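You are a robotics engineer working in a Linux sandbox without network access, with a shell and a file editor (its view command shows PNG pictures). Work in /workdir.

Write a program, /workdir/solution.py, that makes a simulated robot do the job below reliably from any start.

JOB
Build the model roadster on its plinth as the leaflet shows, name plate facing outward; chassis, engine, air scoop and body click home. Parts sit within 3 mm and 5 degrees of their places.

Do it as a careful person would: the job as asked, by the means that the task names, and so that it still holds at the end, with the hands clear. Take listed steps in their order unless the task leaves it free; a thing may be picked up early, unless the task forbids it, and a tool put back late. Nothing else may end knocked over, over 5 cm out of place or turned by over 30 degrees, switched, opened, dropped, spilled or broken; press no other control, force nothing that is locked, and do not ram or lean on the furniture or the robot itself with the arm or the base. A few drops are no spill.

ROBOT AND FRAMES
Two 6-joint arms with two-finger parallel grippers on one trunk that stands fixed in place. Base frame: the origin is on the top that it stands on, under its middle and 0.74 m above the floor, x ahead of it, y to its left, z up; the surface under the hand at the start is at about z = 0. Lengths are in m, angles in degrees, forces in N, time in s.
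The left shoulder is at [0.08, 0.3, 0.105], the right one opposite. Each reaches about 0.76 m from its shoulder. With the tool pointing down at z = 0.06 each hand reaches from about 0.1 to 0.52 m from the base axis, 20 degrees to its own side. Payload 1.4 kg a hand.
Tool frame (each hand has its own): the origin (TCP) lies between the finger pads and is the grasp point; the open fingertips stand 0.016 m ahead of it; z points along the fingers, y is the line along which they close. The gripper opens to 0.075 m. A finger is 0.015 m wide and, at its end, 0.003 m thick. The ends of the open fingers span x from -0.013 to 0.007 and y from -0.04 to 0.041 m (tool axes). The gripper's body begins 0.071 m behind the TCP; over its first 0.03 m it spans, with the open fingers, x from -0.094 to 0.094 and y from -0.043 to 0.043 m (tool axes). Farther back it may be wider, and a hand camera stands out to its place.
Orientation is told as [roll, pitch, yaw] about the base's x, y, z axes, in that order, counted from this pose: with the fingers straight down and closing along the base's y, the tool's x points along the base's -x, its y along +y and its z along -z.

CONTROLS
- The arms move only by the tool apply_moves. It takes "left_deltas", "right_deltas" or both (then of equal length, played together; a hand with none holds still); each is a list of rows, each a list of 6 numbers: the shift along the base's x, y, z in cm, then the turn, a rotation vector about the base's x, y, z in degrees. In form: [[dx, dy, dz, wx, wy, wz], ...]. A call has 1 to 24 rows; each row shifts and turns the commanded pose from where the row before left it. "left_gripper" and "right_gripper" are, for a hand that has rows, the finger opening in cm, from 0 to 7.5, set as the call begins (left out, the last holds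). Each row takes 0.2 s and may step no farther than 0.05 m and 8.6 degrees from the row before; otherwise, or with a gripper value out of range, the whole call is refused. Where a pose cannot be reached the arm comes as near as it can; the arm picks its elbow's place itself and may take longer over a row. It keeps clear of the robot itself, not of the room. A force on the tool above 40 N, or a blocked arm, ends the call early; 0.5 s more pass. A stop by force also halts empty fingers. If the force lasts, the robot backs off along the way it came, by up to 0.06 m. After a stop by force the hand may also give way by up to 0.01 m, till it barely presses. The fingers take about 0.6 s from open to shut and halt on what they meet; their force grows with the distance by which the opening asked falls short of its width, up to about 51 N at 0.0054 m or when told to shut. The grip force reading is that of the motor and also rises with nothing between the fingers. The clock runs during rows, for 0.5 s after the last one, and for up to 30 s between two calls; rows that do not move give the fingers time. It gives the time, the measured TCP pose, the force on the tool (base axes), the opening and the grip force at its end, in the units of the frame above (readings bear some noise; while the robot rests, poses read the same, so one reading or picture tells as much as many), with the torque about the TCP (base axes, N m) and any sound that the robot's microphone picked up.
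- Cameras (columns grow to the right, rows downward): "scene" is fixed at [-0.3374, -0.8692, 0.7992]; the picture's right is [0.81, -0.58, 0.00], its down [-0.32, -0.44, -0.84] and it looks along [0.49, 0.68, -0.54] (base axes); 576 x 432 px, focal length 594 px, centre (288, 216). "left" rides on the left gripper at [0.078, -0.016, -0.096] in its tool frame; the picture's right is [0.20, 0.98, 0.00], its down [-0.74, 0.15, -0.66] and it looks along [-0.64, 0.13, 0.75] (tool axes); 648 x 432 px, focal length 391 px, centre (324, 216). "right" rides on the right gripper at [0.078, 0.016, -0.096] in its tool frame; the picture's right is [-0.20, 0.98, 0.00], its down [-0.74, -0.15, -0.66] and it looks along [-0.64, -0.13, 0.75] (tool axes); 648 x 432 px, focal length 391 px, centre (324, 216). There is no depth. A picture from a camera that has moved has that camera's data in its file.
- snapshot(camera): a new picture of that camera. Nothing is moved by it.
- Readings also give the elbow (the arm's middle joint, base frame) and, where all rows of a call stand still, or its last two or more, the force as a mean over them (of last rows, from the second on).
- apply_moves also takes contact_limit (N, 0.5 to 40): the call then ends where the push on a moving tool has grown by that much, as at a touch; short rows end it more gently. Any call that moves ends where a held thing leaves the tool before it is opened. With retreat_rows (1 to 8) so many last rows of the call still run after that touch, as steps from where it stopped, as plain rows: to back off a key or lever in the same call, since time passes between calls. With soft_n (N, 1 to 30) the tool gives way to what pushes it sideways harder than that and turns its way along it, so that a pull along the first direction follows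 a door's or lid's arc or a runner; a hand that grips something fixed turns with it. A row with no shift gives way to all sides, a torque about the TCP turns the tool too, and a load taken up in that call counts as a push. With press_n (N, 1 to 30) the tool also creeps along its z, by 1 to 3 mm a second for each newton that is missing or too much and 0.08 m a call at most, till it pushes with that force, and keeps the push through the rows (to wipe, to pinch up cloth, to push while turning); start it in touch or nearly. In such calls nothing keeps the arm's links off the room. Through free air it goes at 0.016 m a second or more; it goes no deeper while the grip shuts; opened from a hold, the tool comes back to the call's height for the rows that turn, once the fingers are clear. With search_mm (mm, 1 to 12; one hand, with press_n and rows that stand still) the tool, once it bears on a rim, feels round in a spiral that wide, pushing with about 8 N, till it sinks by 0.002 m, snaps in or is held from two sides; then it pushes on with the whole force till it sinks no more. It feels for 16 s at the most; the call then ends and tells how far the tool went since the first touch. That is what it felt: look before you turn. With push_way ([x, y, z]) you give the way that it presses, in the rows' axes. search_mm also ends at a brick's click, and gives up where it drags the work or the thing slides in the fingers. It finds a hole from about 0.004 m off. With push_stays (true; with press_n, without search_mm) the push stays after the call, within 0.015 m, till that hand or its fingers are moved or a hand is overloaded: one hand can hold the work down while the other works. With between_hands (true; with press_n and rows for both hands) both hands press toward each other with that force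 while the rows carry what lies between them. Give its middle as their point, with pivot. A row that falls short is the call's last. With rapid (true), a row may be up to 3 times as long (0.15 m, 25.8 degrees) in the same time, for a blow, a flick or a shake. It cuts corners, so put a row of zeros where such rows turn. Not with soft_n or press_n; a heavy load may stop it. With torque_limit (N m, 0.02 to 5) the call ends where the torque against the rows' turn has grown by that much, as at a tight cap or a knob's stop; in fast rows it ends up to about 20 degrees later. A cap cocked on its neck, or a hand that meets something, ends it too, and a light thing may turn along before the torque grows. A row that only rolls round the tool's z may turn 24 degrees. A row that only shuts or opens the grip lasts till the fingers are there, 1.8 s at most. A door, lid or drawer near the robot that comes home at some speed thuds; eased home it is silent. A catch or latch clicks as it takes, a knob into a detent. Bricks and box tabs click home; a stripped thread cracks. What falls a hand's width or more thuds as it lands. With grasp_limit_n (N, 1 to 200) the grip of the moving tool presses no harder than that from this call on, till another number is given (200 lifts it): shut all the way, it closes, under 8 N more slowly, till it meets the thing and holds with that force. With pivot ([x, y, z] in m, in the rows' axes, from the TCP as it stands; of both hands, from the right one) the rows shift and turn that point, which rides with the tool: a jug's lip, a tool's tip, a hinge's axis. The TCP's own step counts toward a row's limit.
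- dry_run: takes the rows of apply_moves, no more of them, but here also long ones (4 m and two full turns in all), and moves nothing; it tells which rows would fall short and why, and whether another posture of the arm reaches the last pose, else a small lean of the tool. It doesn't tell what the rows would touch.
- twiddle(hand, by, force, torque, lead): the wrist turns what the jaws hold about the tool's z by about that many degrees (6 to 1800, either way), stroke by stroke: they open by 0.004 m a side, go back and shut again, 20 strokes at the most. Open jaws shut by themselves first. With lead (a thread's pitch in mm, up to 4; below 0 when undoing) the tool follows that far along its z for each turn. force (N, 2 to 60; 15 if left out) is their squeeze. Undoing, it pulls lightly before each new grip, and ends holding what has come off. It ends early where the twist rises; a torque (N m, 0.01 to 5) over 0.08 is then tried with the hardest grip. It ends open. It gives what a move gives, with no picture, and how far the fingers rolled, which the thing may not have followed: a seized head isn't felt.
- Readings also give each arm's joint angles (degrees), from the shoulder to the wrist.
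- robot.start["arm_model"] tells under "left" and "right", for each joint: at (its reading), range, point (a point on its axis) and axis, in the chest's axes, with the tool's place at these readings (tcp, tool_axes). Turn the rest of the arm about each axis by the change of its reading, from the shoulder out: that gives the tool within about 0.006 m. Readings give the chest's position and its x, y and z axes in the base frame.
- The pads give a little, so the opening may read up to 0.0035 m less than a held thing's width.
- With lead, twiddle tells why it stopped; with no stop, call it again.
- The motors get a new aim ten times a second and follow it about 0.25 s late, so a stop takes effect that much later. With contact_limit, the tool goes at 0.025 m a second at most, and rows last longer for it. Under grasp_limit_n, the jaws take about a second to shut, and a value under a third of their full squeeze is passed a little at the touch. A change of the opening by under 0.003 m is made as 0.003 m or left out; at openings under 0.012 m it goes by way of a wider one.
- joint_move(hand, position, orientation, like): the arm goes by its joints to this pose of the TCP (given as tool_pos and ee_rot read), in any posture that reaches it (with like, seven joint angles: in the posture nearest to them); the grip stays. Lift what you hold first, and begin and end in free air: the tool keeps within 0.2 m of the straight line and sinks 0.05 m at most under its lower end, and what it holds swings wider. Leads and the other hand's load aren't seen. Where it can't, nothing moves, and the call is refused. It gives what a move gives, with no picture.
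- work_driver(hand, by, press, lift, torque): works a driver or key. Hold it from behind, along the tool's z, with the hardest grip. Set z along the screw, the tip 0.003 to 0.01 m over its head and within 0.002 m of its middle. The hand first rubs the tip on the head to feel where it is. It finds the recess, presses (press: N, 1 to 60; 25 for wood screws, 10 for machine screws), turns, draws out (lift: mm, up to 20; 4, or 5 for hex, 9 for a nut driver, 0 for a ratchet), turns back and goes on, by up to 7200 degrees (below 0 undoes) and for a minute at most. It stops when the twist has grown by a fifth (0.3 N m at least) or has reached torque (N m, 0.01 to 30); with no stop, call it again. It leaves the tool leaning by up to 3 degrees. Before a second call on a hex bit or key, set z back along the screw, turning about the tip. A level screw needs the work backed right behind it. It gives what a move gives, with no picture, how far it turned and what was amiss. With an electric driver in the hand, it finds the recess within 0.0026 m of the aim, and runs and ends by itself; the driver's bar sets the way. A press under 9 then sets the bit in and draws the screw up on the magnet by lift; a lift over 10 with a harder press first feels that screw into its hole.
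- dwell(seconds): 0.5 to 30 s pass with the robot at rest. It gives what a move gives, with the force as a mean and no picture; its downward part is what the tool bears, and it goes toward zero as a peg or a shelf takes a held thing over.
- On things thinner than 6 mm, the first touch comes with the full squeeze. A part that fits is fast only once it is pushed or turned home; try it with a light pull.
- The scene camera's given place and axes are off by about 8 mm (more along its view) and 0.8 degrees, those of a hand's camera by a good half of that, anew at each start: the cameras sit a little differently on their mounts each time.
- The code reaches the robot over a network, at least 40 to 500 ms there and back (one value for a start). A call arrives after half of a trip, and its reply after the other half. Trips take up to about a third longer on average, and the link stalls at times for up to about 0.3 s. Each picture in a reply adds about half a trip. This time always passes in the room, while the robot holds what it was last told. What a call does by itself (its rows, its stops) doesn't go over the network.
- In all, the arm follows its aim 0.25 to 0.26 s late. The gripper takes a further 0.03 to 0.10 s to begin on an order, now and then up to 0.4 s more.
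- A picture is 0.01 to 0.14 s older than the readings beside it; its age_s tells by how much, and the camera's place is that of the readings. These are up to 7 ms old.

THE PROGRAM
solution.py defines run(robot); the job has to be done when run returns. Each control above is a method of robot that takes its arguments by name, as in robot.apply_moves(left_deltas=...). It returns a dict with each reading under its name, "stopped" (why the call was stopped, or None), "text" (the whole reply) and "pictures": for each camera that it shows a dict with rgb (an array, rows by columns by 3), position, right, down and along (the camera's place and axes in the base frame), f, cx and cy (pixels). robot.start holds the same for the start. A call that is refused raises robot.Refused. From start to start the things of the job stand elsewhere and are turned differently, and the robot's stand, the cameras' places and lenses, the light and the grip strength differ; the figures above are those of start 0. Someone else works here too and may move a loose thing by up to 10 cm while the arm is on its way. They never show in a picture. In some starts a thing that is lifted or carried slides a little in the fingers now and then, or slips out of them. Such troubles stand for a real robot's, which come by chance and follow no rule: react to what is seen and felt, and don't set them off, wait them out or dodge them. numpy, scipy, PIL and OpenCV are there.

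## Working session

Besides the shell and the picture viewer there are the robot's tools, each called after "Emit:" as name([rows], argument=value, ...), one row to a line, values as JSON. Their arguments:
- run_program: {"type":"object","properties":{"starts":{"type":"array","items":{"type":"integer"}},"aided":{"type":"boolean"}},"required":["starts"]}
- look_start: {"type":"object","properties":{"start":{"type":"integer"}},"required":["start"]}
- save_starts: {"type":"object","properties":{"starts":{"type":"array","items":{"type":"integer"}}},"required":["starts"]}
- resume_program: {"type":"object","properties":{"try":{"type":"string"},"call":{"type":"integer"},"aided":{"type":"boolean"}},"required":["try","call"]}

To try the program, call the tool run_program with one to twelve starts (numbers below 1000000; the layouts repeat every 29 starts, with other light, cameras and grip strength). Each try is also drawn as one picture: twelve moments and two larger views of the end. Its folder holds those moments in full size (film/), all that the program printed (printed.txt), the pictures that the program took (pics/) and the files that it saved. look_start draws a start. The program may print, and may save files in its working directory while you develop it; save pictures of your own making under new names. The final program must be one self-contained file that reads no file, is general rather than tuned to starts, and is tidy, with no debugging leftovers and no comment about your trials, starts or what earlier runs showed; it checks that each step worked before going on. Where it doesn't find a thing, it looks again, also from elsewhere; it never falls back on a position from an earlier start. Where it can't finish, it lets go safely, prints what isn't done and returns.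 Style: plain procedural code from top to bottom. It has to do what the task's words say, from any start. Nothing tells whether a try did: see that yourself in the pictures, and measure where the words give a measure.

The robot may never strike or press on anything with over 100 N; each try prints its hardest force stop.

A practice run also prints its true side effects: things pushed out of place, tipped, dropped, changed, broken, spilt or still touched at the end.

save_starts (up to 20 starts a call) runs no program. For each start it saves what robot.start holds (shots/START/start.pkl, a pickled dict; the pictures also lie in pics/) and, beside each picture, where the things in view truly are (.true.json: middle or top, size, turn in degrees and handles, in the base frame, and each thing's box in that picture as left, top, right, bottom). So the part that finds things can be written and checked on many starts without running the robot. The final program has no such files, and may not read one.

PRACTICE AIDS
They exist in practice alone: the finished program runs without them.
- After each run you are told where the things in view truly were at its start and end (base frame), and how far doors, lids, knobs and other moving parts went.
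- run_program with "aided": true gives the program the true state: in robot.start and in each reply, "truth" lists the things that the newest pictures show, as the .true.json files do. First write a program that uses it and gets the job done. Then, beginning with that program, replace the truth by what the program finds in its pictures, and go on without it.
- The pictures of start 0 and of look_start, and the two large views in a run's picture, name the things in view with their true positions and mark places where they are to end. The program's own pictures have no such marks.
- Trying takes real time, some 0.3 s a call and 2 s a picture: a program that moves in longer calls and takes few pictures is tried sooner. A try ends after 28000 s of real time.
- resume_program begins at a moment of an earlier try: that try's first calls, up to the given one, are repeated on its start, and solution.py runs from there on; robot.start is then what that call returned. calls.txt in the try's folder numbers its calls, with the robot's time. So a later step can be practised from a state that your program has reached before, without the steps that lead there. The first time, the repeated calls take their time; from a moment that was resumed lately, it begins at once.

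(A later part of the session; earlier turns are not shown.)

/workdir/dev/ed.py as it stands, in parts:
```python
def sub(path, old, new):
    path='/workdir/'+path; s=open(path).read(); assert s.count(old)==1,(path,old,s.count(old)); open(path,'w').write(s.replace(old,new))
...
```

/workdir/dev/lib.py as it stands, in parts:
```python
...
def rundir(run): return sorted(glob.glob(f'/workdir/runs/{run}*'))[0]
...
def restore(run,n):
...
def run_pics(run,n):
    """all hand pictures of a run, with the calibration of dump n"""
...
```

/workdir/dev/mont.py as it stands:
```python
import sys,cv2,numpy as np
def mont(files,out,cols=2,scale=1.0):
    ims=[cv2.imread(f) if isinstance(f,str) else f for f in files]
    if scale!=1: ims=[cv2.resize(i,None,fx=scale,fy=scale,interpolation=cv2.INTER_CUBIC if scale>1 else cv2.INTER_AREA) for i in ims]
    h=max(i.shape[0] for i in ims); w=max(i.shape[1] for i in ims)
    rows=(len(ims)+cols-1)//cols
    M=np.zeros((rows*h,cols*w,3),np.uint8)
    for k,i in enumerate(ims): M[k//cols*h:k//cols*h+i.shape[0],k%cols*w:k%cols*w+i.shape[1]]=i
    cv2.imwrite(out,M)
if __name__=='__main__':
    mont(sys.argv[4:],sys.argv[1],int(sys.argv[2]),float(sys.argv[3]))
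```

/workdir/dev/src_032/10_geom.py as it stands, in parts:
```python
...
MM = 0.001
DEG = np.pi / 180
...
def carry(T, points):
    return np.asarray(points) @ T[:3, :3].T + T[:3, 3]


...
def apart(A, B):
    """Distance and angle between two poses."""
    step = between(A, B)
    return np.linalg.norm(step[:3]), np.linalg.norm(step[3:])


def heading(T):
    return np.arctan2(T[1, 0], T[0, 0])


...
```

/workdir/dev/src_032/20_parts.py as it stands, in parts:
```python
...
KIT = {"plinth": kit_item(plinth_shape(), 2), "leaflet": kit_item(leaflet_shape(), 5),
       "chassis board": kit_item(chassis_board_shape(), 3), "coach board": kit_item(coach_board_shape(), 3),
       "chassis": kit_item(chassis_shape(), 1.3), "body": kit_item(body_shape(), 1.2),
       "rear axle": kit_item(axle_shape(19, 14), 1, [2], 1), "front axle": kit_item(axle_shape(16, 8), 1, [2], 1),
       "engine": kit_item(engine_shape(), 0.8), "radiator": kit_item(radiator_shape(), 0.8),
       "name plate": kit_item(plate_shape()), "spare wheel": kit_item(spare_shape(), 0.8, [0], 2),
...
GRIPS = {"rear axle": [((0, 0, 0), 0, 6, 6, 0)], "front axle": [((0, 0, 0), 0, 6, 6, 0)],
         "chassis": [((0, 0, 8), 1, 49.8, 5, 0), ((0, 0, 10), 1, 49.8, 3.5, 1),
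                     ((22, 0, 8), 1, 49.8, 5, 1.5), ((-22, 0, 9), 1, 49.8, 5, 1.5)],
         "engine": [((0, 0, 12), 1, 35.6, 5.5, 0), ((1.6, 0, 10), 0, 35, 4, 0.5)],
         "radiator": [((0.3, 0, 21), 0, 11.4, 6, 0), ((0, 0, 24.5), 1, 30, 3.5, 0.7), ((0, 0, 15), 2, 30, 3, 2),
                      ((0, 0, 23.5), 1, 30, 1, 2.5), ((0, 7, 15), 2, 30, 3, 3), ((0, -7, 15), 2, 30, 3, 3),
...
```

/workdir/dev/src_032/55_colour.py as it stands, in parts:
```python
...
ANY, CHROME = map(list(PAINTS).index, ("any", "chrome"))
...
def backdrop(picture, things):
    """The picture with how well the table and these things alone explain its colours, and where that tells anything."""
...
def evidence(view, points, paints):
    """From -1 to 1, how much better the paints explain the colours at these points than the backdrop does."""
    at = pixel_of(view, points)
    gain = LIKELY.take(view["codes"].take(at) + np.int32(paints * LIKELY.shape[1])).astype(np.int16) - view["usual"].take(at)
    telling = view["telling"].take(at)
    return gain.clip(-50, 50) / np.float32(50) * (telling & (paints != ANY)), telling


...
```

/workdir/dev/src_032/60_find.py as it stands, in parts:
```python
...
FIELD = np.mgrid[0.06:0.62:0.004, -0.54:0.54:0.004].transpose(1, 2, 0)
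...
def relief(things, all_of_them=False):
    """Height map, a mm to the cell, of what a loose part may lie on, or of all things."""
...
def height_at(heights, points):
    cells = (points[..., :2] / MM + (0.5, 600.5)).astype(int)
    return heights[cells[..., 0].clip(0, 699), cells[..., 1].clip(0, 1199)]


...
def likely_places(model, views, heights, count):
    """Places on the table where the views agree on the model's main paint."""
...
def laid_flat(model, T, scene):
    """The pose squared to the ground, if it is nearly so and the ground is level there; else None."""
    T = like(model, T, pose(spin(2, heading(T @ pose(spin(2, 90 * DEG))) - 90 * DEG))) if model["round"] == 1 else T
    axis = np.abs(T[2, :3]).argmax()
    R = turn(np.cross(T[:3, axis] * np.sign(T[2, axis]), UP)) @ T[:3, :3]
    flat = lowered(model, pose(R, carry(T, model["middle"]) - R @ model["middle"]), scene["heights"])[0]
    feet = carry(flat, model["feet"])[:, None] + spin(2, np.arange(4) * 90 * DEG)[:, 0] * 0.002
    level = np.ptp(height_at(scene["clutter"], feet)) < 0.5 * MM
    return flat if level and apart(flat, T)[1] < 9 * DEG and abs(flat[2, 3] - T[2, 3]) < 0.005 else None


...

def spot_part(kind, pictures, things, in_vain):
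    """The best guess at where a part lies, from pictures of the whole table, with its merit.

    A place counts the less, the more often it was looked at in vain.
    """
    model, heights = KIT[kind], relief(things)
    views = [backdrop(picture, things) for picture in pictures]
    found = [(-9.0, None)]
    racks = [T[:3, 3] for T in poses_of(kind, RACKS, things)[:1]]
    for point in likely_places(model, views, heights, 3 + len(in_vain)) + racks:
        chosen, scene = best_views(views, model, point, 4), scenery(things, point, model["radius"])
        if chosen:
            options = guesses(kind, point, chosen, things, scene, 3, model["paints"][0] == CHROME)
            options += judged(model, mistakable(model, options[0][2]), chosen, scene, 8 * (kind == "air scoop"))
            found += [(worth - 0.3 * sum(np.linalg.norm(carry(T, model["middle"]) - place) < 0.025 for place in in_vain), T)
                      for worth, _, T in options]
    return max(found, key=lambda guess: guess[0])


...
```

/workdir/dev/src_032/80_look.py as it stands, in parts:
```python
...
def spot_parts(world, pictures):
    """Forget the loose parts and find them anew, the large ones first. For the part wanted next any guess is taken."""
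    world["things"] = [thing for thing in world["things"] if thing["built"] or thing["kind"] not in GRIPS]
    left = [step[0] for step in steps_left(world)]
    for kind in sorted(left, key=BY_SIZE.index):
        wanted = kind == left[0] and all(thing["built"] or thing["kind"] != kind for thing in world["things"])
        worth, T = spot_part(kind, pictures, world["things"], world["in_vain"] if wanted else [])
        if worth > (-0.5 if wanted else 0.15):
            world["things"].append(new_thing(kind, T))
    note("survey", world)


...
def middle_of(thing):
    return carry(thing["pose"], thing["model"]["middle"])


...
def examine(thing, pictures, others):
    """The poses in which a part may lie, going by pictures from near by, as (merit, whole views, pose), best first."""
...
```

View /tmp/a.png

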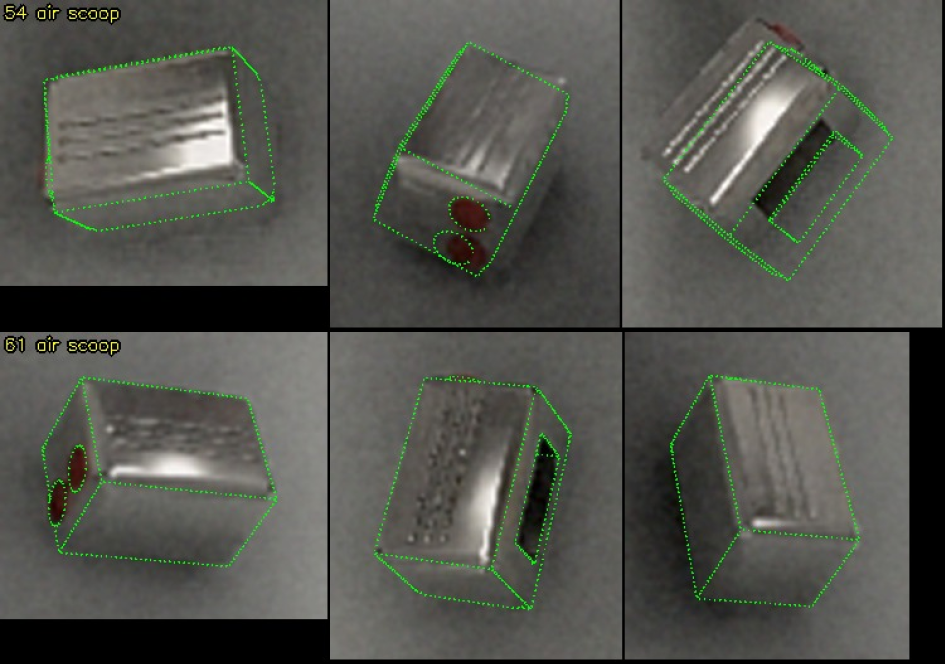

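```bash
cd /workdir/dev && cat tail.py | sed -n 1,140p; cat p9.py
```

```text
# ======== dev
import pickle,time,os
np.set_printoptions(precision=1,suppress=True,linewidth=200)
SC=np.r_[[MM]*3,[DEG]*3]
_L=open('log.txt','w');_n=[0];_W={}
def log(*a):
    r=_W.get('robot');print(f"[{_W.get('calls',0)} {time.process_time():.0f}s]",*a,file=_L,flush=True)
def draw(pic,things,others=(),size=420,pad=25):
    im=(255*(pic['rgb'][:,:,::-1]/255.)**.7).astype(np.uint8)
    P=[project(pic,carry(T,m['edge'][outline(pic,m,T,list(things)+list(others),1200)]))[0] for m,T in things]
    A=np.vstack([project(pic,carry(T,m['corners']))[0] for m,T in things]).clip(0,(647,431))
    x0,y0=np.maximum(A.min(0)-pad,0).astype(int);x1,y1=(A.max(0)+pad).astype(int);im=im[y0:y1,x0:x1]
    sc=size/max(im.shape[:2]);im=cv2.resize(im,None,fx=sc,fy=sc,interpolation=cv2.INTER_CUBIC)
    for k,p in enumerate(P):
        for u,v in ((p-[x0,y0]+.5)*sc-.5): cv2.circle(im,(int(u*16),int(v*16)),6,[(0,255,0),(255,0,255),(0,255,255),(255,255,0)][k%4],-1,cv2.LINE_8,4)
    return cv2.rotate(im,cv2.ROTATE_180)
def save(tag,im):
    _n[0]+=1;os.makedirs('o',exist_ok=True);cv2.putText(im,f'{_n[0]} {tag}',(3,14),0,.45,(0,0,0),3);cv2.putText(im,f'{_n[0]} {tag}',(3,14),0,.45,(0,255,255));cv2.imwrite(f'o/{_n[0]:03d}.jpg',im,[1,92]);return f'#{_n[0]}'
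def slim(p): return dict({k:p[k] for k in('pose','f','centre','opening','angles')},rgb=cv2.imencode('.png',p['rgb'])[1],hand=p['arm']['hand'],grey=p['arm']['grey'],mount=p['arm']['mount'])
def dump(**k):
    k['errors']={a['hand']:a['errors'] for a in _W['world']['arms']};k['things']=[{a:b for a,b in t.items() if a!='model'} for t in _W['world']['things']];pickle.dump(k,open(f'o/{_n[0]:03d}.pkl','wb'))
def odd(text): return [l for l in text.split('\n') if l and not l.startswith(('left_','right_','clock','chest')) and 'allow a turn' not in l and 'stops so far' not in l and 'every row is in reach' not in l]
def where(m,T): return (carry(T,m['middle'])/MM).round(),'yaw',round(heading(T)/DEG),'up',T[2,:3].round(2).tolist()
def note(tag,*a):
    if tag=='inspect':
        th,views,found,raw=a;T=found[0][2];ims=[draw(v,[(th['model'],T)],size=260,pad=12) for v in views]
        s=save(th['kind'],np.hstack([np.pad(i,((0,262-i.shape[0]),(0,2),(0,0))) for i in ims]));dump(tag=tag,kind=th['kind'],pics=[slim(v) for v in raw],T=T,T0=th['pose'])
        log('inspect',th['kind'],s,*where(th['model'],T),[(round(float(w),2),int(gap_between(th['model'],B,T)[1]/DEG)) for w,_,B in found[:4]],round(found[0][1],1))
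    elif tag=='refit':
        things,pic,T,found,others=a;D=T@inv(things[0]['pose']);s=save('refit '+things[0]['kind'],draw(pic,[(t['model'],D@t['pose']) for t in things],others,600 if things[0]['kind']=='plinth' else 420));dump(tag=tag,pics=[slim(pic)],T=T,kinds=[t['kind'] for t in things])
        log('  refit',things[0]['kind'],s,round(found,2),between(things[0]['pose'],T)/SC)
    elif tag=='load':
        th,pics,T,found,d,others,tool,held,bite=a;ims=[draw(p,[(th['model'],T)],others,pad=45) for p in pics];s=save('load',np.hstack([np.pad(i,((0,422-i.shape[0]),(0,2),(0,0))) for i in ims]));dump(tag=tag,pics=[slim(p) for p in pics],T=T,kind=th['kind'],tool=tool,held=held,bite=bite);log('  load'+'2'*(len(pics)>1),s,round(found,2),d/SC)
    elif tag=='gripped': log('  gripped',round(a[0]['opening']/MM,1),'of',round(a[1]['width']/MM,1),between(np.eye(4),a[2])/SC)
    elif tag=='hover': log('  hover',a[0]/SC)
    elif tag=='down': log('  down',a[2],int(a[3]),a[1]/SC,round(a[0]['opening']/MM,1))
    elif tag=='survey': _W['world']=a[0];log('survey',[(t['kind'][:5],*(middle_of(t)[:2]/MM).round().astype(int).tolist()) for t in a[0]['things'] if not t['built']])
    elif tag=='plan':
        th,leg=a;tl=lambda T:int(np.arccos(np.clip(-(T@leg['grasp'])[2,2],-1,1))/DEG)
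        log('PLAN',th['kind'],*(['none'] if leg is None else [leg['arm']['hand'],'final' if leg['final'] else ('lay-by',where(th['model'],leg['target'])),'width',round(leg['width']/MM),'tilt',tl(th['pose']),tl(leg['target'])]))
    elif tag=='check':
        world,th,pics,goal,fs=a;s=save('check',draw(pics[-1],[(th['model'],th['pose'])],bodies(car_of(world))));dump(tag=tag,pics=[slim(p) for p in pics],T=th['pose'],kind=th['kind'],goal=goal)
        log('  check',s,[round(float(f),2) for f in fs],between(goal,like(th['model'],th['pose'],goal))/SC)
    else: log(tag,*a)
class Proxy:
    def __init__(s,r): s.r=r;s.start=r.start;s.Refused=r.Refused
    def __getattr__(s,n):
        def f(*a,**k):
            r=getattr(s.r,n)(*a,**k);_W['calls']=_W.get('calls',0)+1
            _W['pics']=_W.get('pics',0)+(n=='snapshot')
            if _W['pics']>400: raise StopIteration
            if n!='snapshot' and (odd(r['text']) or r['stopped']): log('   !!',odd(r['text']),r['stopped'])
            if r.get('truth'): _W['truth']=r['truth']
            return r
        return f
_run=run
def run(robot):
    try: _run(Proxy(robot))
    except StopIteration: log('CAPPED')
    except Exception:
        import traceback;log(traceback.format_exc());raise
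    log('END',_W['pics']);cv2.imwrite('end.jpg',robot.snapshot(camera='scene')['pictures']['scene']['rgb'][:,:,::-1])
from lib import *
import re,time
for rd in sys.argv[1:]:
    last=None;out=[]
    for l in open(f'/workdir/runs/{rd}/log.txt'):
        m=re.search(r'\] inspect .*? #(\d+)',l)
        if m: last=int(m.group(1))
        if 'PLAN' in l and last:
            d,w,pics=restore(rd,last);step=steps_left(w)[0]
            if step[0]!=d['kind']: continue
            th=min([t for t in w['things'] if t['kind']==d['kind'] and not t['built']],key=lambda t:apart(t['pose'],d['T0'])[0]);th['pose']=d['T']
            t0=time.time();leg=plan(w,th,place_for(w['things'],step)@th['model']['alike'],True)
            tl=lambda T:int(np.arccos(np.clip(-(T@leg['grasp'])[2,2],-1,1))/DEG)
            new='none' if leg is None else f"{leg['arm']['hand'][0]}{'' if leg['final'] else '~'}{round(leg['width']/MM)} {tl(th['pose'])}/{tl(leg['target'])}"
            m=re.search(r'(left|right) (final|\(.lay).*width (\d+) tilt (\d+) (\d+)',l)
            old='none' if not m else f"{m.group(1)[0]}{'' if m.group(2)=='final' else '~'}{m.group(3)} {m.group(4)}/{m.group(5)}"
            if new.split()[0]!=old.split()[0] or ('~' not in new and new!=old): out.append(f"{d['kind'][:5]}#{last}: {old} -> {new} ({time.time()-t0:.0f}s)")
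    print(rd,'; '.join(out),flush=True)
```

```bash
cd /workdir/dev && cat > /tmp/t1.py <<'EOF'
exec(open("/workdir/dev/lib.py").read())
def where(m,T): return (carry(T,m['middle'])/MM).round(1),'yaw',round(heading(T)/DEG),'up',T[2,:3].round(2).tolist()
d,w,pics=restore('032_start170',54)
th=min([t for t in w['things'] if t['kind']==d['kind'] and not t['built']],key=lambda t:apart(t['pose'],d['T0'])[0])
print(where(th['model'],d['T0']),where(th['model'],d['T']))
oj=judged
def judged(*a,**k):
    r=oj(*a,**k)
    if r: print('   judged',len(a[1]),[(round(f[0],2),where(th['model'],f[2])) for f in r[:2]])
    return r
for rep in range(2):
    th['pose']=d['T0']
    f=examine(th,pics,[t for t in w['things'] if t is not th])
    print([(round(g[0],2),where(th['model'],g[2])) for g in f[:2]])
EOF
python /tmp/t1.py
```

```text
(array([ 217.9, -149.4,    6.9]), 'yaw', 33, 'up', [0.0, -1.0, 0.0]) (array([ 219.3, -150.4,    4. ]), 'yaw', 35, 'up', [0.06, -0.97, -0.23])
   judged 1 [(np.float64(1.02), (array([ 217.6, -149.5,    5.4]), 'yaw', 34, 'up', [-0.0, -1.0, -0.0]))]
   judged 24 [(np.float64(0.44), (array([ 217. , -149.2,    7.1]), 'yaw', -147, 'up', [0.0, 0.0, -1.0])), (np.float64(0.43), (array([ 217.6, -149.6,    5.2]), 'yaw', -145, 'up', [-0.0, 1.0, -0.0]))]
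   judged 6 [(np.float64(1.04), (array([ 218.8, -150.2,    4.7]), 'yaw', 37, 'up', [0.15, -0.96, -0.23])), (np.float64(0.22), (array([ 218.2, -149.1,    6.7]), 'yaw', 34, 'up', [0.27, -0.95, 0.11]))]
   judged 1 [(np.float64(1.19), (array([ 218.9, -150.4,    4.4]), 'yaw', 36, 'up', [0.09, -0.96, -0.25]))]
   judged 1 [(np.float64(1.17), (array([ 218.8, -150.5,    4.3]), 'yaw', 35, 'up', [0.08, -0.97, -0.24]))]
   judged 16 [(np.float64(1.2), (array([ 218.9, -150.5,    4.3]), 'yaw', 36, 'up', [0.07, -0.97, -0.25])), (np.float64(0.51), (array([ 218.7, -150.7,    4.4]), 'yaw', -145, 'up', [-0.1, -0.21, -0.97]))]
[(np.float64(1.2), (array([ 218.9, -150.5,    4.3]), 'yaw', 36, 'up', [0.07, -0.97, -0.25])), (np.float64(0.51), (array([ 218.7, -150.7,    4.4]), 'yaw', -145, 'up', [-0.1, -0.21, -0.97]))]
   judged 1 [(np.float64(1.02), (array([ 217.6, -149.5,    5.4]), 'yaw', 34, 'up', [-0.0, -1.0, -0.0]))]
   judged 24 [(np.float64(0.44), (array([ 217.4, -149.6,    5.4]), 'yaw', -146, 'up', [0.0, -1.0, -0.0])), (np.float64(0.41), (array([ 217.5, -149.6,    5.3]), 'yaw', -146, 'up', [-0.0, 1.0, -0.0]))]
   judged 6 [(np.float64(1.06), (array([ 219. , -149.3,    3.7]), 'yaw', 35, 'up', [0.09, -0.99, 0.12])), (np.float64(0.23), (array([ 219.4, -149. ,    4. ]), 'yaw', 38, 'up', [0.23, -0.62, -0.75]))]
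   judged 1 [(np.float64(1.04), (array([ 218.1, -149.4,    5. ]), 'yaw', 34, 'up', [0.0, -1.0, -0.0]))]
   judged 1 [(np.float64(1.12), (array([ 218. , -149.3,    5.3]), 'yaw', 34, 'up', [-0.0, -1.0, -0.0]))]
   judged 16 [(np.float64(1.12), (array([ 218. , -149.3,    5.3]), 'yaw', 34, 'up', [-0.0, -1.0, -0.0])), (np.float64(0.58), (array([ 217.7, -149.6,    5.8]), 'yaw', -147, 'up', [0.0, 0.0, -1.0]))]
[(np.float64(1.12), (array([ 218. , -149.3,    5.3]), 'yaw', 34, 'up', [-0.0, -1.0, -0.0])), (np.float64(0.58), (array([ 217.7, -149.6,    5.8]), 'yaw', -147, 'up', [0.0, 0.0, -1.0]))]
```

```bash
cd /workdir/dev && cat > /tmp/e.py <<'EOF'
from ed import *
sub('/workdir/src/60_find.py','''    return flat if level and apart(flat, T)[1] < 9 * DEG and abs(flat[2, 3] - T[2, 3]) < 0.005 else None
''','''    raised = (carry(T, model["middle"]) - carry(flat, model["middle"]))[2]  # as it would be by leaning on something
    return flat if level and apart(flat, T)[1] < (9 if raised > -MM else 20) * DEG and abs(raised) < 0.005 else None
''')
sub('/workdir/src/60_find.py','''def spot_part(kind, pictures, things, in_vain):''','''def spot_part(kind, pictures, things, last_seen, in_vain):''')
sub('/workdir/src/60_find.py','''    for point in likely_places(model, views, heights, 3 + len(in_vain)) + racks:
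''','''    points = likely_places(model, views, heights, 3 + len(in_vain)) + racks
    points += [place for place in last_seen if all(np.linalg.norm(place - point) > 0.01 for point in points)]
    for point in points:
''')
sub('/workdir/src/80_look.py','''    world["things"] = [thing for thing in world["things"] if thing["built"] or thing["kind"] not in GRIPS]
''','''    earlier = world["things"]
    world["things"] = [thing for thing in earlier if thing["built"] or thing["kind"] not in GRIPS]
''')
sub('/workdir/src/80_look.py','''        worth, T = spot_part(kind, pictures, world["things"], world["in_vain"] if wanted else [])
''','''        last_seen = [middle_of(thing) for thing in earlier if thing["kind"] == kind and not thing["built"]]
        worth, T = spot_part(kind, pictures, world["things"], last_seen, world["in_vain"] if wanted else [])
''')
EOF
PYTHONPATH=. python /tmp/e.py && python /tmp/t1.py | grep -v judged; ls /workdir/runs/032_start170/pics | sed -n 1,400p | tr '\n' ' ' | cut -c1-1500; grep -n "snapshot" /workdir/runs/032_start170/calls.txt | sed -n 75,100p
```

```text
000_left.json 000_left.png 000_right.json 000_right.png 000_scene.json 000_scene.png 005_left.json 005_left.png 008_left.json 008_left.png 010_left.json 010_left.png 012_left.json 012_left.png 015_left.json 015_left.png 018_left.json 018_left.png 022_left.json 022_left.png 024_left.json 024_left.png 029_right.json 029_right.png 031_right.json 031_right.png 033_right.json 033_right.png 036_right.json 036_right.png 038_right.json 038_right.png 042_right.json 042_right.png 045_right.json 045_right.png 048_right.json 048_right.png 052_left.json 052_left.png 057_right.json 057_right.png 063_left.json 063_left.png 067_left.json 067_left.png 075_left.json 075_left.png 080_left.json 080_left.png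 082_left.json 082_left.png 096_left.json 096_left.png 098_left.json 098_left.png 1003_right.json 1003_right.png 1005_left.json 1005_left.png 1007_right.json 1007_right.png 1009_left.json 1009_left.png 1016_right.json 1016_right.png 1018_left.json 1018_left.png 101_left.json 101_left.png 1027_right.json 1027_right.png 1030_right.json 1030_right.png 1032_right.json 1032_right.png 1034_right.json 1034_right.png 1036_right.json 1036_right.png 1039_left.json 1039_left.png 1041_left.json 1041_left.png 1043_left.json 1043_left.png 1045_left.json 1045_left.png 1047_scene.json 1047_scene.png 106_right.json 106_right.png 111_left.json 111_left.png 119_left.json 119_left.png 124_left.json 124_left.png 126_left.json 126_left.png 137_left.json 137_left.png 143_left.json 143_left.png 148_right.json 148_rig
321:321 654.4 s snapshot
323:323 656.4 s snapshot
326:326 661.5 s snapshot
329:329 665.8 s snapshot
331:331 668.4 s snapshot
334:334 677.3 s snapshot
336:336 679.6 s snapshot
338:338 682.4 s snapshot
340:340 685.0 s snapshot
342:342 687.2 s snapshot
345:345 690.2 s snapshot
348:348 694.7 s snapshot
350:350 697.3 s snapshot
352:352 727.1 s snapshot
355:355 738.6 s snapshot
358:358 749.1 s snapshot
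360:360 760.2 s snapshot
364:364 770.9 s snapshot
367:367 809.4 s snapshot
369:369 812.0 s snapshot
371:371 814.9 s snapshot
373:373 817.2 s snapshot
375:375 819.6 s snapshot
378:378 823.7 s snapshot
381:381 828.1 s snapshot
383:383 830.8 s snapshotTraceback (most recent call last):
  File "/tmp/e.py", line 2, in <module>
    sub('/workdir/src/60_find.py','''    return flat if level and apart(flat, T)[1] < 9 * DEG and abs(flat[2, 3] - T[2, 3]) < 0.005 else None
    ~~~^^^^^^^^^^^^^^^^^^^^^^^^^^^^^^^^^^^^^^^^^^^^^^^^^^^^^^^^^^^^^^^^^^^^^^^^^^^^^^^^^^^^^^^^^^^^^^^^^^^^^^^^^^^^^^^^^^^^^^^^^^^^^^^^^^^^^^
    ''','''    raised = (carry(T, model["middle"]) - carry(flat, model["middle"]))[2]  # as it would be by leaning on something
    ^^^^^^^^^^^^^^^^^^^^^^^^^^^^^^^^^^^^^^^^^^^^^^^^^^^^^^^^^^^^^^^^^^^^^^^^^^^^^^^^^^^^^^^^^^^^^^^^^^^^^^^^^^^^^^^^^^^^^^^^^^^
        return flat if level and apart(flat, T)[1] < (9 if raised > -MM else 20) * DEG and abs(raised) < 0.005 else None
        ^^^^^^^^^^^^^^^^^^^^^^^^^^^^^^^^^^^^^^^^^^^^^^^^^^^^^^^^^^^^^^^^^^^^^^^^^^^^^^^^^^^^^^^^^^^^^^^^^^^^^^^^^^^^^^^^
    ''')
    ^^^^
  File "/workdir/dev/ed.py", line 2, in sub
    path='/workdir/'+path; s=open(path).read(); assert s.count(old)==1,(path,old,s.count(old)); open(path,'w').write(s.replace(old,new))
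                             ~~~~^^^^^^
FileNotFoundError: [Errno 2] No such file or directory: '/workdir//workdir/src/60_find.py'
```

```bash
cd /workdir/dev && sed -i "s#'/workdir/src/#'src/#" /tmp/e.py && PYTHONPATH=. python /tmp/e.py && python /tmp/t1.py | grep -v judged; cat > /tmp/t2.py <<'EOF'
exec(open("/workdir/dev/lib.py").read())
import os,time
def where(m,T): return (carry(T,m['middle'])/MM).round(1),'yaw',round(heading(T)/DEG),'up',T[2,:3].round(2).tolist()
print(os.path.exists('/workdir/shots/170/start.pkl'), sorted(os.listdir('/workdir/shots'))[:5])
EOF
python /tmp/t2.py
```

```text
(array([ 217.9, -149.4,    6.9]), 'yaw', 33, 'up', [0.0, -1.0, 0.0]) (array([ 219.3, -150.4,    4. ]), 'yaw', 35, 'up', [0.06, -0.97, -0.23])
[(np.float64(1.13), (array([ 217.8, -149.3,    5.3]), 'yaw', 34, 'up', [0.0, -1.0, -0.0])), (np.float64(1.12), (array([ 217.8, -149.3,    5.3]), 'yaw', 33, 'up', [-0.0, -1.0, -0.0]))]
[(np.float64(1.14), (array([ 217.6, -149.3,    5.8]), 'yaw', 34, 'up', [-0.0, -1.0, -0.0])), (np.float64(0.61), (array([ 217.3, -149.6,    6.1]), 'yaw', -147, 'up', [-0.0, 0.0, -1.0]))]
False ['0', '1', '10', '104', '105']
```

Emit:
save_starts(starts=[170])

```text
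shots/170: start.pkl, pics/000_scene.true.json, pics/000_right.true.json, pics/000_left.true.json
```

```bash
cd /workdir/dev && cat > /tmp/t2.py <<'EOF'
exec(open("/workdir/dev/lib.py").read())
import os,time,re
def where(m,T): return (carry(T,m['middle'])/MM).round(1),'yaw',round(heading(T)/DEG),'up',T[2,:3].round(2).tolist()
w,files,get=run_pics('032_start170',54)
files=sorted([f for f in glob.glob(rundir('032_start170')+'/pics/*.png') if 'scene' not in f and '000_' not in f],key=lambda f:int(os.path.basename(f).split('_')[0]))
calls=[int(l.split()[0]) for l in open(rundir('032_start170')+'/calls.txt') if 'snapshot' in l]
for lo,hi in ((312,350),(364,401),(409,447)):
    pics=[get(f) for c,f in zip(calls,files) if lo<c<=hi]
    things=[t for t in w['things'] if t['kind']!='air scoop']
    for last in ([],[np.array([.2193,-.1504,.004])]):
        t0=time.time();worth,T=spot_part('air scoop',pics,things,last,[])
        print(len(pics),len(last),round(worth,2),where(KIT['air scoop'],T),round(time.time()-t0))
EOF
python /tmp/t2.py
```

```text
16 0 0.32 (array([424.9, -71.6,  20.6]), 'yaw', 14, 'up', [0.0, 0.05, -1.0]) 8
16 1 0.75 (array([ 217.2, -148.3,    7.4]), 'yaw', 34, 'up', [-0.0, -0.0, -1.0]) 10
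16 0 0.39 (array([427.8, -73.5,  17. ]), 'yaw', 12, 'up', [-0.0, -0.99, -0.13]) 8
16 1 0.85 (array([ 216.7, -147.9,    6.7]), 'yaw', 34, 'up', [0.0, -0.0, -1.0]) 10
16 0 0.25 (array([406. , -59.1,  47.6]), 'yaw', -95, 'up', [-0.91, -0.3, -0.28]) 7
16 1 0.99 (array([ 216.9, -147.2,    7.4]), 'yaw', 33, 'up', [-0.0, -1.0, 0.0]) 9
```

```bash
cd /workdir && cat src/55_colour.py
```

```text
# ---------------------------------------------------------------- colours

HUES = (np.arange(-1.6, 1.3, 0.0125), np.arange(-0.35, 1.6, 0.0125), np.arange(-2.8, 1, 0.15))
LOGS = np.log(np.arange(256) + 6.0).astype(np.float32)
ANY, CHROME = map(list(PAINTS).index, ("any", "chrome"))


def paint_tables():
    """For each paint the log likelihood of each colour, in twentieths. Chrome may look just like the table."""
    a, b, light = np.meshgrid(*[h.astype(np.float32) for h in HUES], indexing="ij", sparse=True)
    tables = []
    for run, spread, (low, high) in PAINTS.values():
        run = np.array(run, np.float32)
        line = np.vstack([run] + [np.linspace(p, q, 30) for p, q in zip(run, run[1:])])
        off = ((a - line[:, 0]) ** 2 + (b - line[:, 1]) ** 2).min(2, keepdims=True)
        variance = spread ** 2 + (0.008 * np.exp(-light)) ** 2
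        area = 2 * np.pi * variance + np.linalg.norm(np.diff(run, axis=0), axis=1).sum() * np.sqrt(2 * np.pi * variance)
        shade = np.exp(-0.5 * ((light - light.clip(low, high)) / 0.2) ** 2) / (high - low + 0.5)
        tables.append((20 * np.log((1 + off / variance / 8) ** -5 / area * shade + 0.05)).clip(-127, 127).astype(np.int8).ravel())
    tables[CHROME] = np.maximum(tables[CHROME], tables[0])
    return np.array(tables)


LIKELY = paint_tables()


def hues(rgb):
    logs = LOGS[rgb]
    return np.stack([logs[..., 0] - logs[..., 1], logs[..., 1] - logs[..., 2], logs[..., 1]], -1)


def find_grey(arm, pictures):
    """Find how this camera shows the table: the commonest colour on it."""
    points = np.mgrid[0.08:0.6:0.008, -0.55:0.55:0.008, :1].reshape(3, -1).T
    seen = np.vstack([hues(cv2.blur(p["rgb"], (5, 5)).reshape(-1, 3)[pixel_of(p, points[in_view(p, points)])]) for p in pictures])
    counts, a, b = np.histogram2d(seen[:, 0], seen[:, 1], 80, [(-0.2, 0.2)] * 2)
    i, j = np.unravel_index(cv2.GaussianBlur(counts, (0, 0), 2).argmax(), counts.shape)
    arm["grey"] = np.median(seen[np.hypot(seen[:, 0] - a[i], seen[:, 1] - b[j]) < 0.03], 0)


def colour_codes(picture):
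    """For each pixel its place in the paint tables."""
    if "codes" not in picture:
        relative = hues(cv2.GaussianBlur(picture["rgb"], (0, 0), 0.9)) - picture["arm"]["grey"]
        index = [np.rint((relative[..., k] - h[0]) / (h[1] - h[0])).astype(np.int32) for k, h in enumerate(HUES)]
        picture["codes"] = np.ravel_multi_index(index, [len(h) for h in HUES], mode="clip").astype(np.int32)
    return picture["codes"]


def fill(image, picture, corners, value):
    """Paint the outline of a convex shape."""
    pixels, depth = project(picture, corners)
    if depth.min() <= 0.02:
        ends = corners[depth > 0.02, None], corners[None, depth <= 0.02]
        far, near = (carry(inv(picture["pose"]), end)[..., 2:] for end in ends)
        cuts = ends[0] + (ends[1] - ends[0]) * (far - 0.02) / (far - near)
        pixels = project(picture, np.vstack([ends[0][:, 0], cuts.reshape(-1, 3)]))[0]
    if len(pixels):
        cv2.fillConvexPoly(image, cv2.convexHull(np.rint(pixels).astype(np.int32)), value)


def backdrop(picture, things):
    """The picture with how well the table and these things alone explain its colours, and where that tells anything."""
    labels = np.full(picture["free"].shape, ANY, np.uint8)
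    fill(labels, picture, block((20, 680), both(600), (0, 0)) * MM, 0)
    covers = np.zeros((len(PAINTS),) + labels.shape, np.uint8)
    for thing in things:
        model = thing["model"]
        for corners, paint in zip(model["solids"], model["paints"][~model["hole"]]):
            if thing["kind"] in FLOORS:
                fill(labels, picture, carry(thing["pose"], corners), int(paint))
            else:
                fill(covers[paint if thing["built"] and paint != CHROME else ANY], picture, carry(thing["pose"], corners), 1)
    codes, brush = colour_codes(picture), np.ones((5, 5), np.uint8)
    usual = LIKELY.take(codes + labels * np.int32(LIKELY.shape[1]))
    rims = cv2.morphologyEx(labels, cv2.MORPH_GRADIENT, brush) > 0
    usual[rims] = LIKELY[:3, codes[rims]].max(0)
    for paint in np.flatnonzero(covers[:ANY].any((1, 2))):
        covered = cv2.dilate(covers[paint], brush) > 0
        usual[covered] = np.maximum(usual[covered], LIKELY[paint, codes[covered]])
    return dict(picture, usual=usual, telling=picture["free"] & (labels != ANY) & (cv2.dilate(covers[ANY], brush) == 0))


def evidence(view, points, paints):
    """From -1 to 1, how much better the paints explain the colours at these points than the backdrop does."""
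    at = pixel_of(view, points)
    gain = LIKELY.take(view["codes"].take(at) + np.int32(paints * LIKELY.shape[1])).astype(np.int16) - view["usual"].take(at)
    telling = view["telling"].take(at)
    return gain.clip(-50, 50) / np.float32(50) * (telling & (paints != ANY)), telling


def paints_facing(paints, normals):
    """Chrome shows its own colour only where it faces up; elsewhere it mirrors what is round it."""
    return np.where((paints == CHROME) & (normals[..., 2] < 0.7), ANY, paints)


def colour_scores(model, poses, views, count=120):
    """For many poses the evidence of the model's paints, and how many whole views of it that rests on."""
    index = np.flatnonzero(model["paint"] != ANY)[:count]
    R, p = poses[:, :3, :3].astype(np.float32), poses[:, None, :3, 3].astype(np.float32)
    points = model["spot"][index].astype(np.float32) @ R.transpose(0, 2, 1) + p
    normals = model["normal"][index].astype(np.float32) @ R.transpose(0, 2, 1)
    total, shown, paints = np.zeros(len(poses)), np.zeros(len(poses)), paints_facing(model["paint"][index], normals)
    for view in views:
        to_eye = unit(view["pose"][:3, 3] - carry_each(poses, model["middle"])).astype(np.float32)
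        facing = np.maximum(normals @ to_eye[:, :, None], 0)[..., 0] * (4 / len(index))
        gain, telling = evidence(view, points, paints)
        total += (gain * facing).sum(1)
        shown += (telling * facing).sum(1)
    return total, shown


def edge_map(picture, blur):
    """For each pixel the edges round it, as a complex number whose angle is twice that of their normal."""
    maps = picture.setdefault("edges", {})
    if blur not in maps:
        x, y = (cv2.Sobel(picture["tone"], cv2.CV_32F, *way, scale=1 / 2048) for way in ((1, 0), (0, 1)))
        squares = np.dstack([(x * x - y * y).sum(2), (2 * x * y).sum(2)])
        squares *= (picture["free"] / (np.hypot(squares[..., 0], squares[..., 1]) + 6))[..., None]
        maps[blur] = cv2.GaussianBlur(squares * blur, (0, 0), blur).view(np.complex64)
    return maps[blur]


def edge_scores(model, poses, views, blur):
    """For many poses how well the model's outline runs along edges in the views."""
    index = np.flatnonzero(~model["hole"][model["piece"]])
    every = 1 + len(index) // 500
    keys = ("edge", "way", "left", "right", "crease", "length")
    edge, way, left, right, crease, length = (model[key][index[::every]] for key in keys)
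    total, R = np.zeros(len(poses)), poses[:, :3, :3].astype(np.float32)
    for view in views:
        to_eye = np.einsum("kji,kj->ki", R, unit(view["pose"][:3, 3] - carry_each(poses, model["middle"])))
        a, b = to_eye @ left.T, to_eye @ right.T
        k, e = np.nonzero((a * b < 0) | crease & (np.minimum(a, b) > 0.05))
        points, ways = np.einsum("kij,kj->ki", R[k], edge[e]) + poses[k, :3, 3], np.einsum("kij,kj->ki", R[k], way[e])
        along = (project(view, points + ways * MM)[0] - project(view, points)[0]) @ (1, -1j)
        match = -(edge_map(view, blur).take(pixel_of(view, points)) * along ** 2).real / (np.abs(along) ** 2 + 0.1)
        total += np.bincount(k, match * length[e], len(poses))
    return total * every / (3 * np.ptp(model["corners"], axis=0).sum())
```

```bash
cd /workdir/dev && cat > /tmp/t3.py <<'EOF'
exec(open("/workdir/dev/lib.py").read())
import os,time,re
w,files,get=run_pics('032_start170',54)
files=sorted([f for f in glob.glob(rundir('032_start170')+'/pics/*.png') if 'scene' not in f and '000_' not in f],key=lambda f:int(os.path.basename(f).split('_')[0]))
calls=[int(l.split()[0]) for l in open(rundir('032_start170')+'/calls.txt') if 'snapshot' in l]
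ims=[]
model=KIT['air scoop']
for lo,hi in ((312,350),(364,401),(409,447)):
    pics=[get(f) for c,f in zip(calls,files) if lo<c<=hi]
    things=[t for t in w['things'] if t['kind']!='air scoop']
    views=[backdrop(p,things) for p in pics];heights=relief(things)
    print([(p[:2]/MM).round().astype(int).tolist() for p in likely_places(model,views,heights,20)])
    paint = np.bincount(model["paint"][model["paint"] != ANY]).argmax()
    size = np.ptp(model["corners"], axis=0)
    points = np.float32(np.dstack([FIELD, height_at(heights, FIELD) + min(size[2] / 2, 0.012)]))
    gains, telling = zip(*[evidence(view, points, paint) for view in views])
    heat = (np.sum(np.maximum(gains, -0.2), 0) / (np.sum(telling, 0) + 1))
    im=np.uint8((heat*200+60).clip(0,255))[::-1,::-1];im=cv2.cvtColor(cv2.resize(im,None,fx=3,fy=3,interpolation=0),cv2.COLOR_GRAY2BGR)
    cv2.circle(im,(int((.536+.149)/.004*3),int((.616-.218)/.004*3)),20,(0,255,0))
    ims.append(im)
cv2.imwrite('/tmp/a.png',np.vstack(ims))
EOF
python /tmp/t3.py
```

```text
[[264, 312], [264, 348], [420, -68], [472, -388], [264, 280], [260, -256], [476, -176], [480, -308], [476, 120], [476, -240], [480, 276], [476, -212], [224, -148], [396, -172], [480, 320], [412, 480], [368, -392], [396, 360], [448, -172], [292, -168]]
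[[420, -68], [264, 352], [476, -236], [480, -180], [472, -392], [396, -172], [480, -312], [384, 0], [476, 120], [348, 440], [412, 488], [224, -152], [432, -172], [256, -384], [212, 492], [432, 536], [320, -164], [480, 280], [480, 324], [480, 156]]
[[420, -68], [480, -232], [264, 348], [264, 324], [260, -256], [472, -172], [256, -380], [480, -308], [384, 360], [476, 120], [416, 504], [224, -148], [260, 296], [308, 364], [424, -384], [424, 360], [444, 360], [304, -164], [336, -168], [348, 436]]
```

View /tmp/a.png

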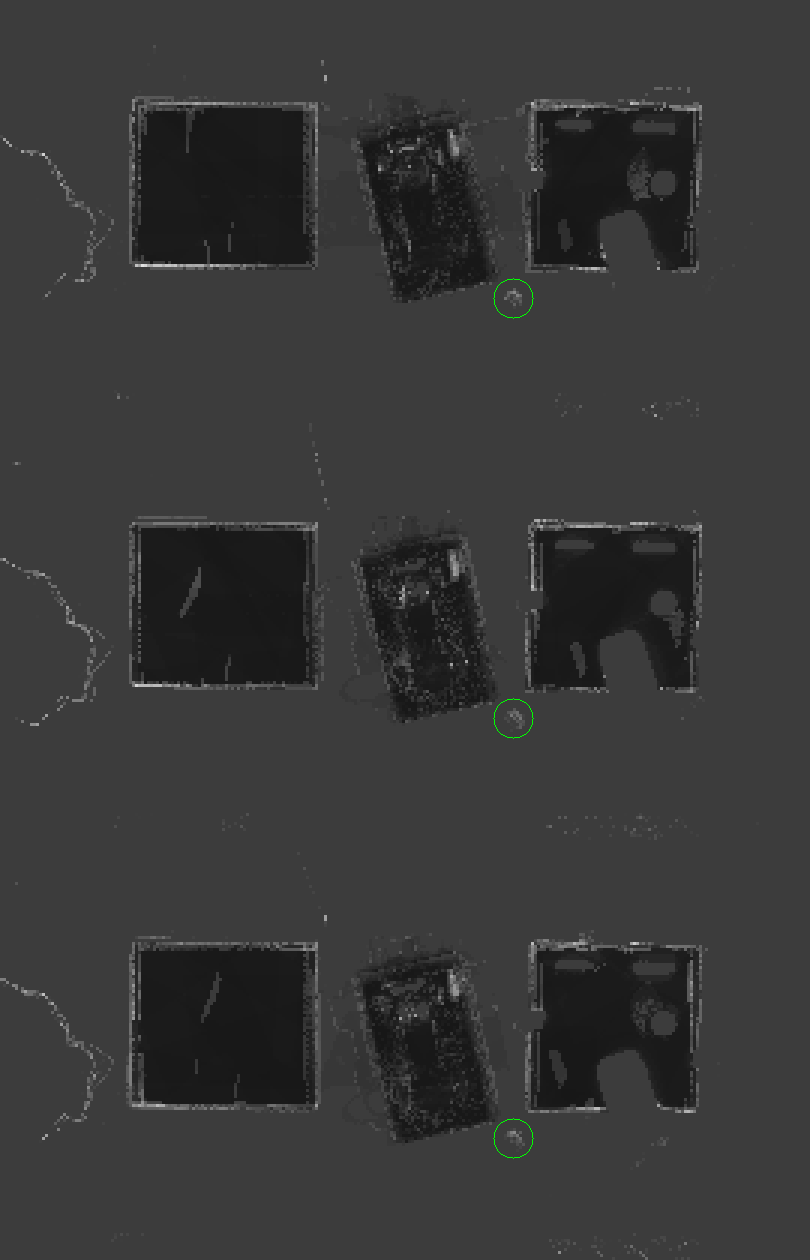

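```bash
cd /workdir && for d in runs/02[5-9]* runs/03*; do s=${d##*start}; [ -f shots/$s/start.pkl ] || echo -n "$s "; done; echo; cat runs/02[5-9]*/log.txt runs/03*/log.txt | grep "\] inspect" | sed -E 's/.*inspect ([a-z ]+) #.*\] \[\((-?[0-9.]+),.*/\2 \1/' | sort -n | awk '$1<0.75' | tr '\n' ';'
```

```text
101 102 112 87 89 91 95 99 116 117 118 121 126 128 130 133 134 138 140 141 119 122 123 124 125 127 129 145 150 163 167 
-1.08 seat;-0.8 air scoop;-0.8 radiator;-0.69 air scoop;-0.53 air scoop;-0.47 air scoop;-0.43 seat;-0.4 air scoop;-0.37 air scoop;-0.18 seat;-0.16 seat;-0.12 air scoop;-0.11 air scoop;-0.05 air scoop;-0.02 engine;0.1 seat;0.13 seat;0.15 seat;0.15 seat;0.17 air scoop;0.17 air scoop;0.2 air scoop;0.2 seat;0.24 radiator;0.24 seat;0.25 air scoop;0.25 radiator;0.26 air scoop;0.27 radiator;0.27 radiator;0.28 seat;0.29 seat;0.29 seat;0.31 air scoop;0.33 seat;0.34 air scoop;0.35 seat;0.35 seat;0.36 radiator;0.36 seat;0.36 seat;0.37 air scoop;0.38 radiator;0.39 radiator;0.41 seat;0.42 radiator;0.43 seat;0.43 seat;0.43 seat;0.43 seat;0.44 air scoop;0.45 seat;0.48 radiator;0.5 radiator;0.51 seat;0.52 seat;0.52 windscreen;0.53 seat;0.53 seat;0.54 radiator;0.54 seat;0.56 radiator;0.56 seat;0.57 seat;0.58 air scoop;0.58 radiator;0.59 radiator;0.6 radiator;0.6 seat;0.61 radiator;0.64 radiator;0.64 radiator;0.65 seat;0.67 air scoop;0.69 radiator;0.73 radiator;0.73 radiator;0.74 radiator;
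```

Emit:
save_starts(starts=[116,117,118,121,126,128,130,133,134,138,140,141,119,122,123,124,125,127,129,145])

```text
shots/116: start.pkl, pics/000_scene.true.json, pics/000_right.true.json, pics/000_left.true.json
shots/117: start.pkl, pics/000_scene.true.json, pics/000_right.true.json, pics/000_left.true.json
shots/118: start.pkl, pics/000_scene.true.json, pics/000_right.true.json, pics/000_left.true.json
shots/121: start.pkl, pics/000_scene.true.json, pics/000_right.true.json, pics/000_left.true.json
shots/126: start.pkl, pics/000_scene.true.json, pics/000_right.true.json, pics/000_left.true.json
shots/128: start.pkl, pics/000_scene.true.json, pics/000_right.true.json, pics/000_left.true.json
shots/130: start.pkl, pics/000_scene.true.json, pics/000_right.true.json, pics/000_left.true.json
shots/133: start.pkl, pics/000_scene.true.json, pics/000_right.true.json, pics/000_left.true.json
shots/134: start.pkl, pics/000_scene.true.json, pics/000_right.true.json, pics/000_left.true.json
shots/138: start.pkl, pics/000_scene.true.json, pics/000_right.true.json, pics/000_left.true.json
shots/140: start.pkl, pics/000_scene.true.json, pics/000_right.true.json, pics/000_left.true.json
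shots/141: start.pkl, pics/000_scene.true.json, pics/000_right.true.json, pics/000_left.true.json
shots/119: start.pkl, pics/000_scene.true.json, pics/000_right.true.json, pics/000_left.true.json
shots/122: start.pkl, pics/000_scene.true.json, pics/000_right.true.json, pics/000_left.true.json
shots/123: start.pkl, pics/000_scene.true.json, pics/000_right.true.json, pics/000_left.true.json
shots/124: start.pkl, pics/000_scene.true.json, pics/000_right.true.json, pics/000_left.true.json
shots/125: start.pkl, pics/000_scene.true.json, pics/000_right.true.json, pics/000_left.true.json
shots/127: start.pkl, pics/000_scene.true.json, pics/000_right.true.json, pics/000_left.true.json
shots/129: start.pkl, pics/000_scene.true.json, pics/000_right.true.json, pics/000_left.true.json
shots/145: start.pkl, pics/000_scene.true.json, pics/000_right.true.json, pics/000_left.true.json
```

Emit:
save_starts(starts=[150,163,167,101,102,112,87,89,91,95,99])

```text
shots/150: start.pkl, pics/000_scene.true.json, pics/000_right.true.json, pics/000_left.true.json
shots/163: start.pkl, pics/000_scene.true.json, pics/000_right.true.json, pics/000_left.true.json
shots/167: start.pkl, pics/000_scene.true.json, pics/000_right.true.json, pics/000_left.true.json
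shots/101: start.pkl, pics/000_scene.true.json, pics/000_right.true.json, pics/000_left.true.json
shots/102: start.pkl, pics/000_scene.true.json, pics/000_right.true.json, pics/000_left.true.json
shots/112: start.pkl, pics/000_scene.true.json, pics/000_right.true.json, pics/000_left.true.json
shots/87: start.pkl, pics/000_scene.true.json, pics/000_right.true.json, pics/000_left.true.json
shots/89: start.pkl, pics/000_scene.true.json, pics/000_right.true.json, pics/000_left.true.json
shots/91: start.pkl, pics/000_scene.true.json, pics/000_right.true.json, pics/000_left.true.json
shots/95: start.pkl, pics/000_scene.true.json, pics/000_right.true.json, pics/000_left.true.json
shots/99: start.pkl, pics/000_scene.true.json, pics/000_right.true.json, pics/000_left.true.json
```

```bash
cd /workdir && grep -H "\] inspect air scoop" runs/02[5-9]*/log.txt runs/03*/log.txt | sed -E 's/runs.(.*).log.txt.*#([0-9]+) (\[[^]]*\]).*\] \[\((-?[0-9.]+),.*/\1 \2 \3 \4/' | awk '$NF<0.9' ; grep -H "\] inspect \(seat\|radiator\|winds\)" runs/029*/log.txt runs/03*/log.txt | sed -E 's/runs.(.*).log.txt.*inspect (.*) #([0-9]+) (\[[^]]*\]).*\] \[\((-?[0-9.]+),.*/\1 \2 \3 \4 \5/' | awk '$NF<0.62'
```

```text
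025_start17 57 [408. 298.   7.] 0.2
025_start17 58 [405. 300.   8.] 0.44
025_start17 60 [411. 299.   7.] 0.58
025_start17 61 [410. 299.   8.] 0.26
025_start17 62 [411. 300.   7.] 0.25
025_start17 84 [270. 553.   8.] -0.12
025_start2 44 [417. 364.  17.] -0.8
025_start21 48 [290. 204.  16.] -0.69
025_start25 44 [496. 146.   7.] 0.34
027_start48 44 [279.  63.   4.] -0.37
029_start87 42 [423. 307.  18.] -0.53
029_start99 50 [452. 252.   8.] 0.89
031_start134 67 [191. -79.   7.] -0.47
032_start124 46 [431. 428.  15.] 0.85
032_start150 44 [450. 352.  11.] -0.4
032_start150 45 [421. 413.  14.] 0.67
032_start170 55 [425. -67.  14.] 0.37
032_start170 56 [425. -67.  14.] 0.31
032_start170 57 [422. -77.  21.] 0.17
032_start170 58 [424. -74.  22.] 0.17
032_start170 59 [ 460. -342.   35.] -0.11
032_start170 60 [ 255. -253.   13.] -0.05
029_start101 seat 86 [ 413. -259.   18.] -0.43
029_start105 radiator 33 [502. 265.   6.] 0.42
029_start105 radiator 34 [502. 266.   8.] 0.48
029_start91 radiator 33 [334. 205.  18.] -0.8
031_start128 seat 75 [ 327. -162.   22.] -0.16
031_start134 radiator 36 [503. 264.   6.] 0.61
031_start134 radiator 37 [502. 266.   6.] 0.54
031_start138 seat 182 [386. 109.  59.] 0.54
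031_start138 seat 183 [387. 109.  54.] 0.51
031_start138 seat 184 [381.  73. 109.] 0.24
031_start138 seat 185 [357. 105.  82.] 0.43
031_start138 seat 186 [375. 112.  67.] 0.57
031_start138 seat 187 [380. 108.  81.] 0.35
031_start138 seat 188 [381. 108.  80.] 0.43
031_start138 seat 189 [367. 103.  70.] 0.52
031_start138 seat 190 [369. 108.  65.] 0.43
031_start138 seat 191 [371.  87.  74.] 0.29
031_start138 seat 192 [382. 110.  63.] 0.43
031_start138 seat 193 [379. 113.  58.] 0.53
031_start138 seat 194 [390.  76. 114.] 0.33
031_start138 seat 195 [384. 102.  67.] 0.6
031_start138 seat 196 [381. 113.  83.] 0.56
031_start138 seat 198 [361.  92.  80.] 0.36
031_start138 seat 199 [375. 113.  74.] 0.45
031_start138 seat 201 [384.  95.  82.] 0.41
031_start138 seat 202 [385. 103.  67.] 0.53
031_start138 seat 203 [380. 130.  69.] 0.35
031_start138 seat 204 [381. 129.  69.] 0.36
```

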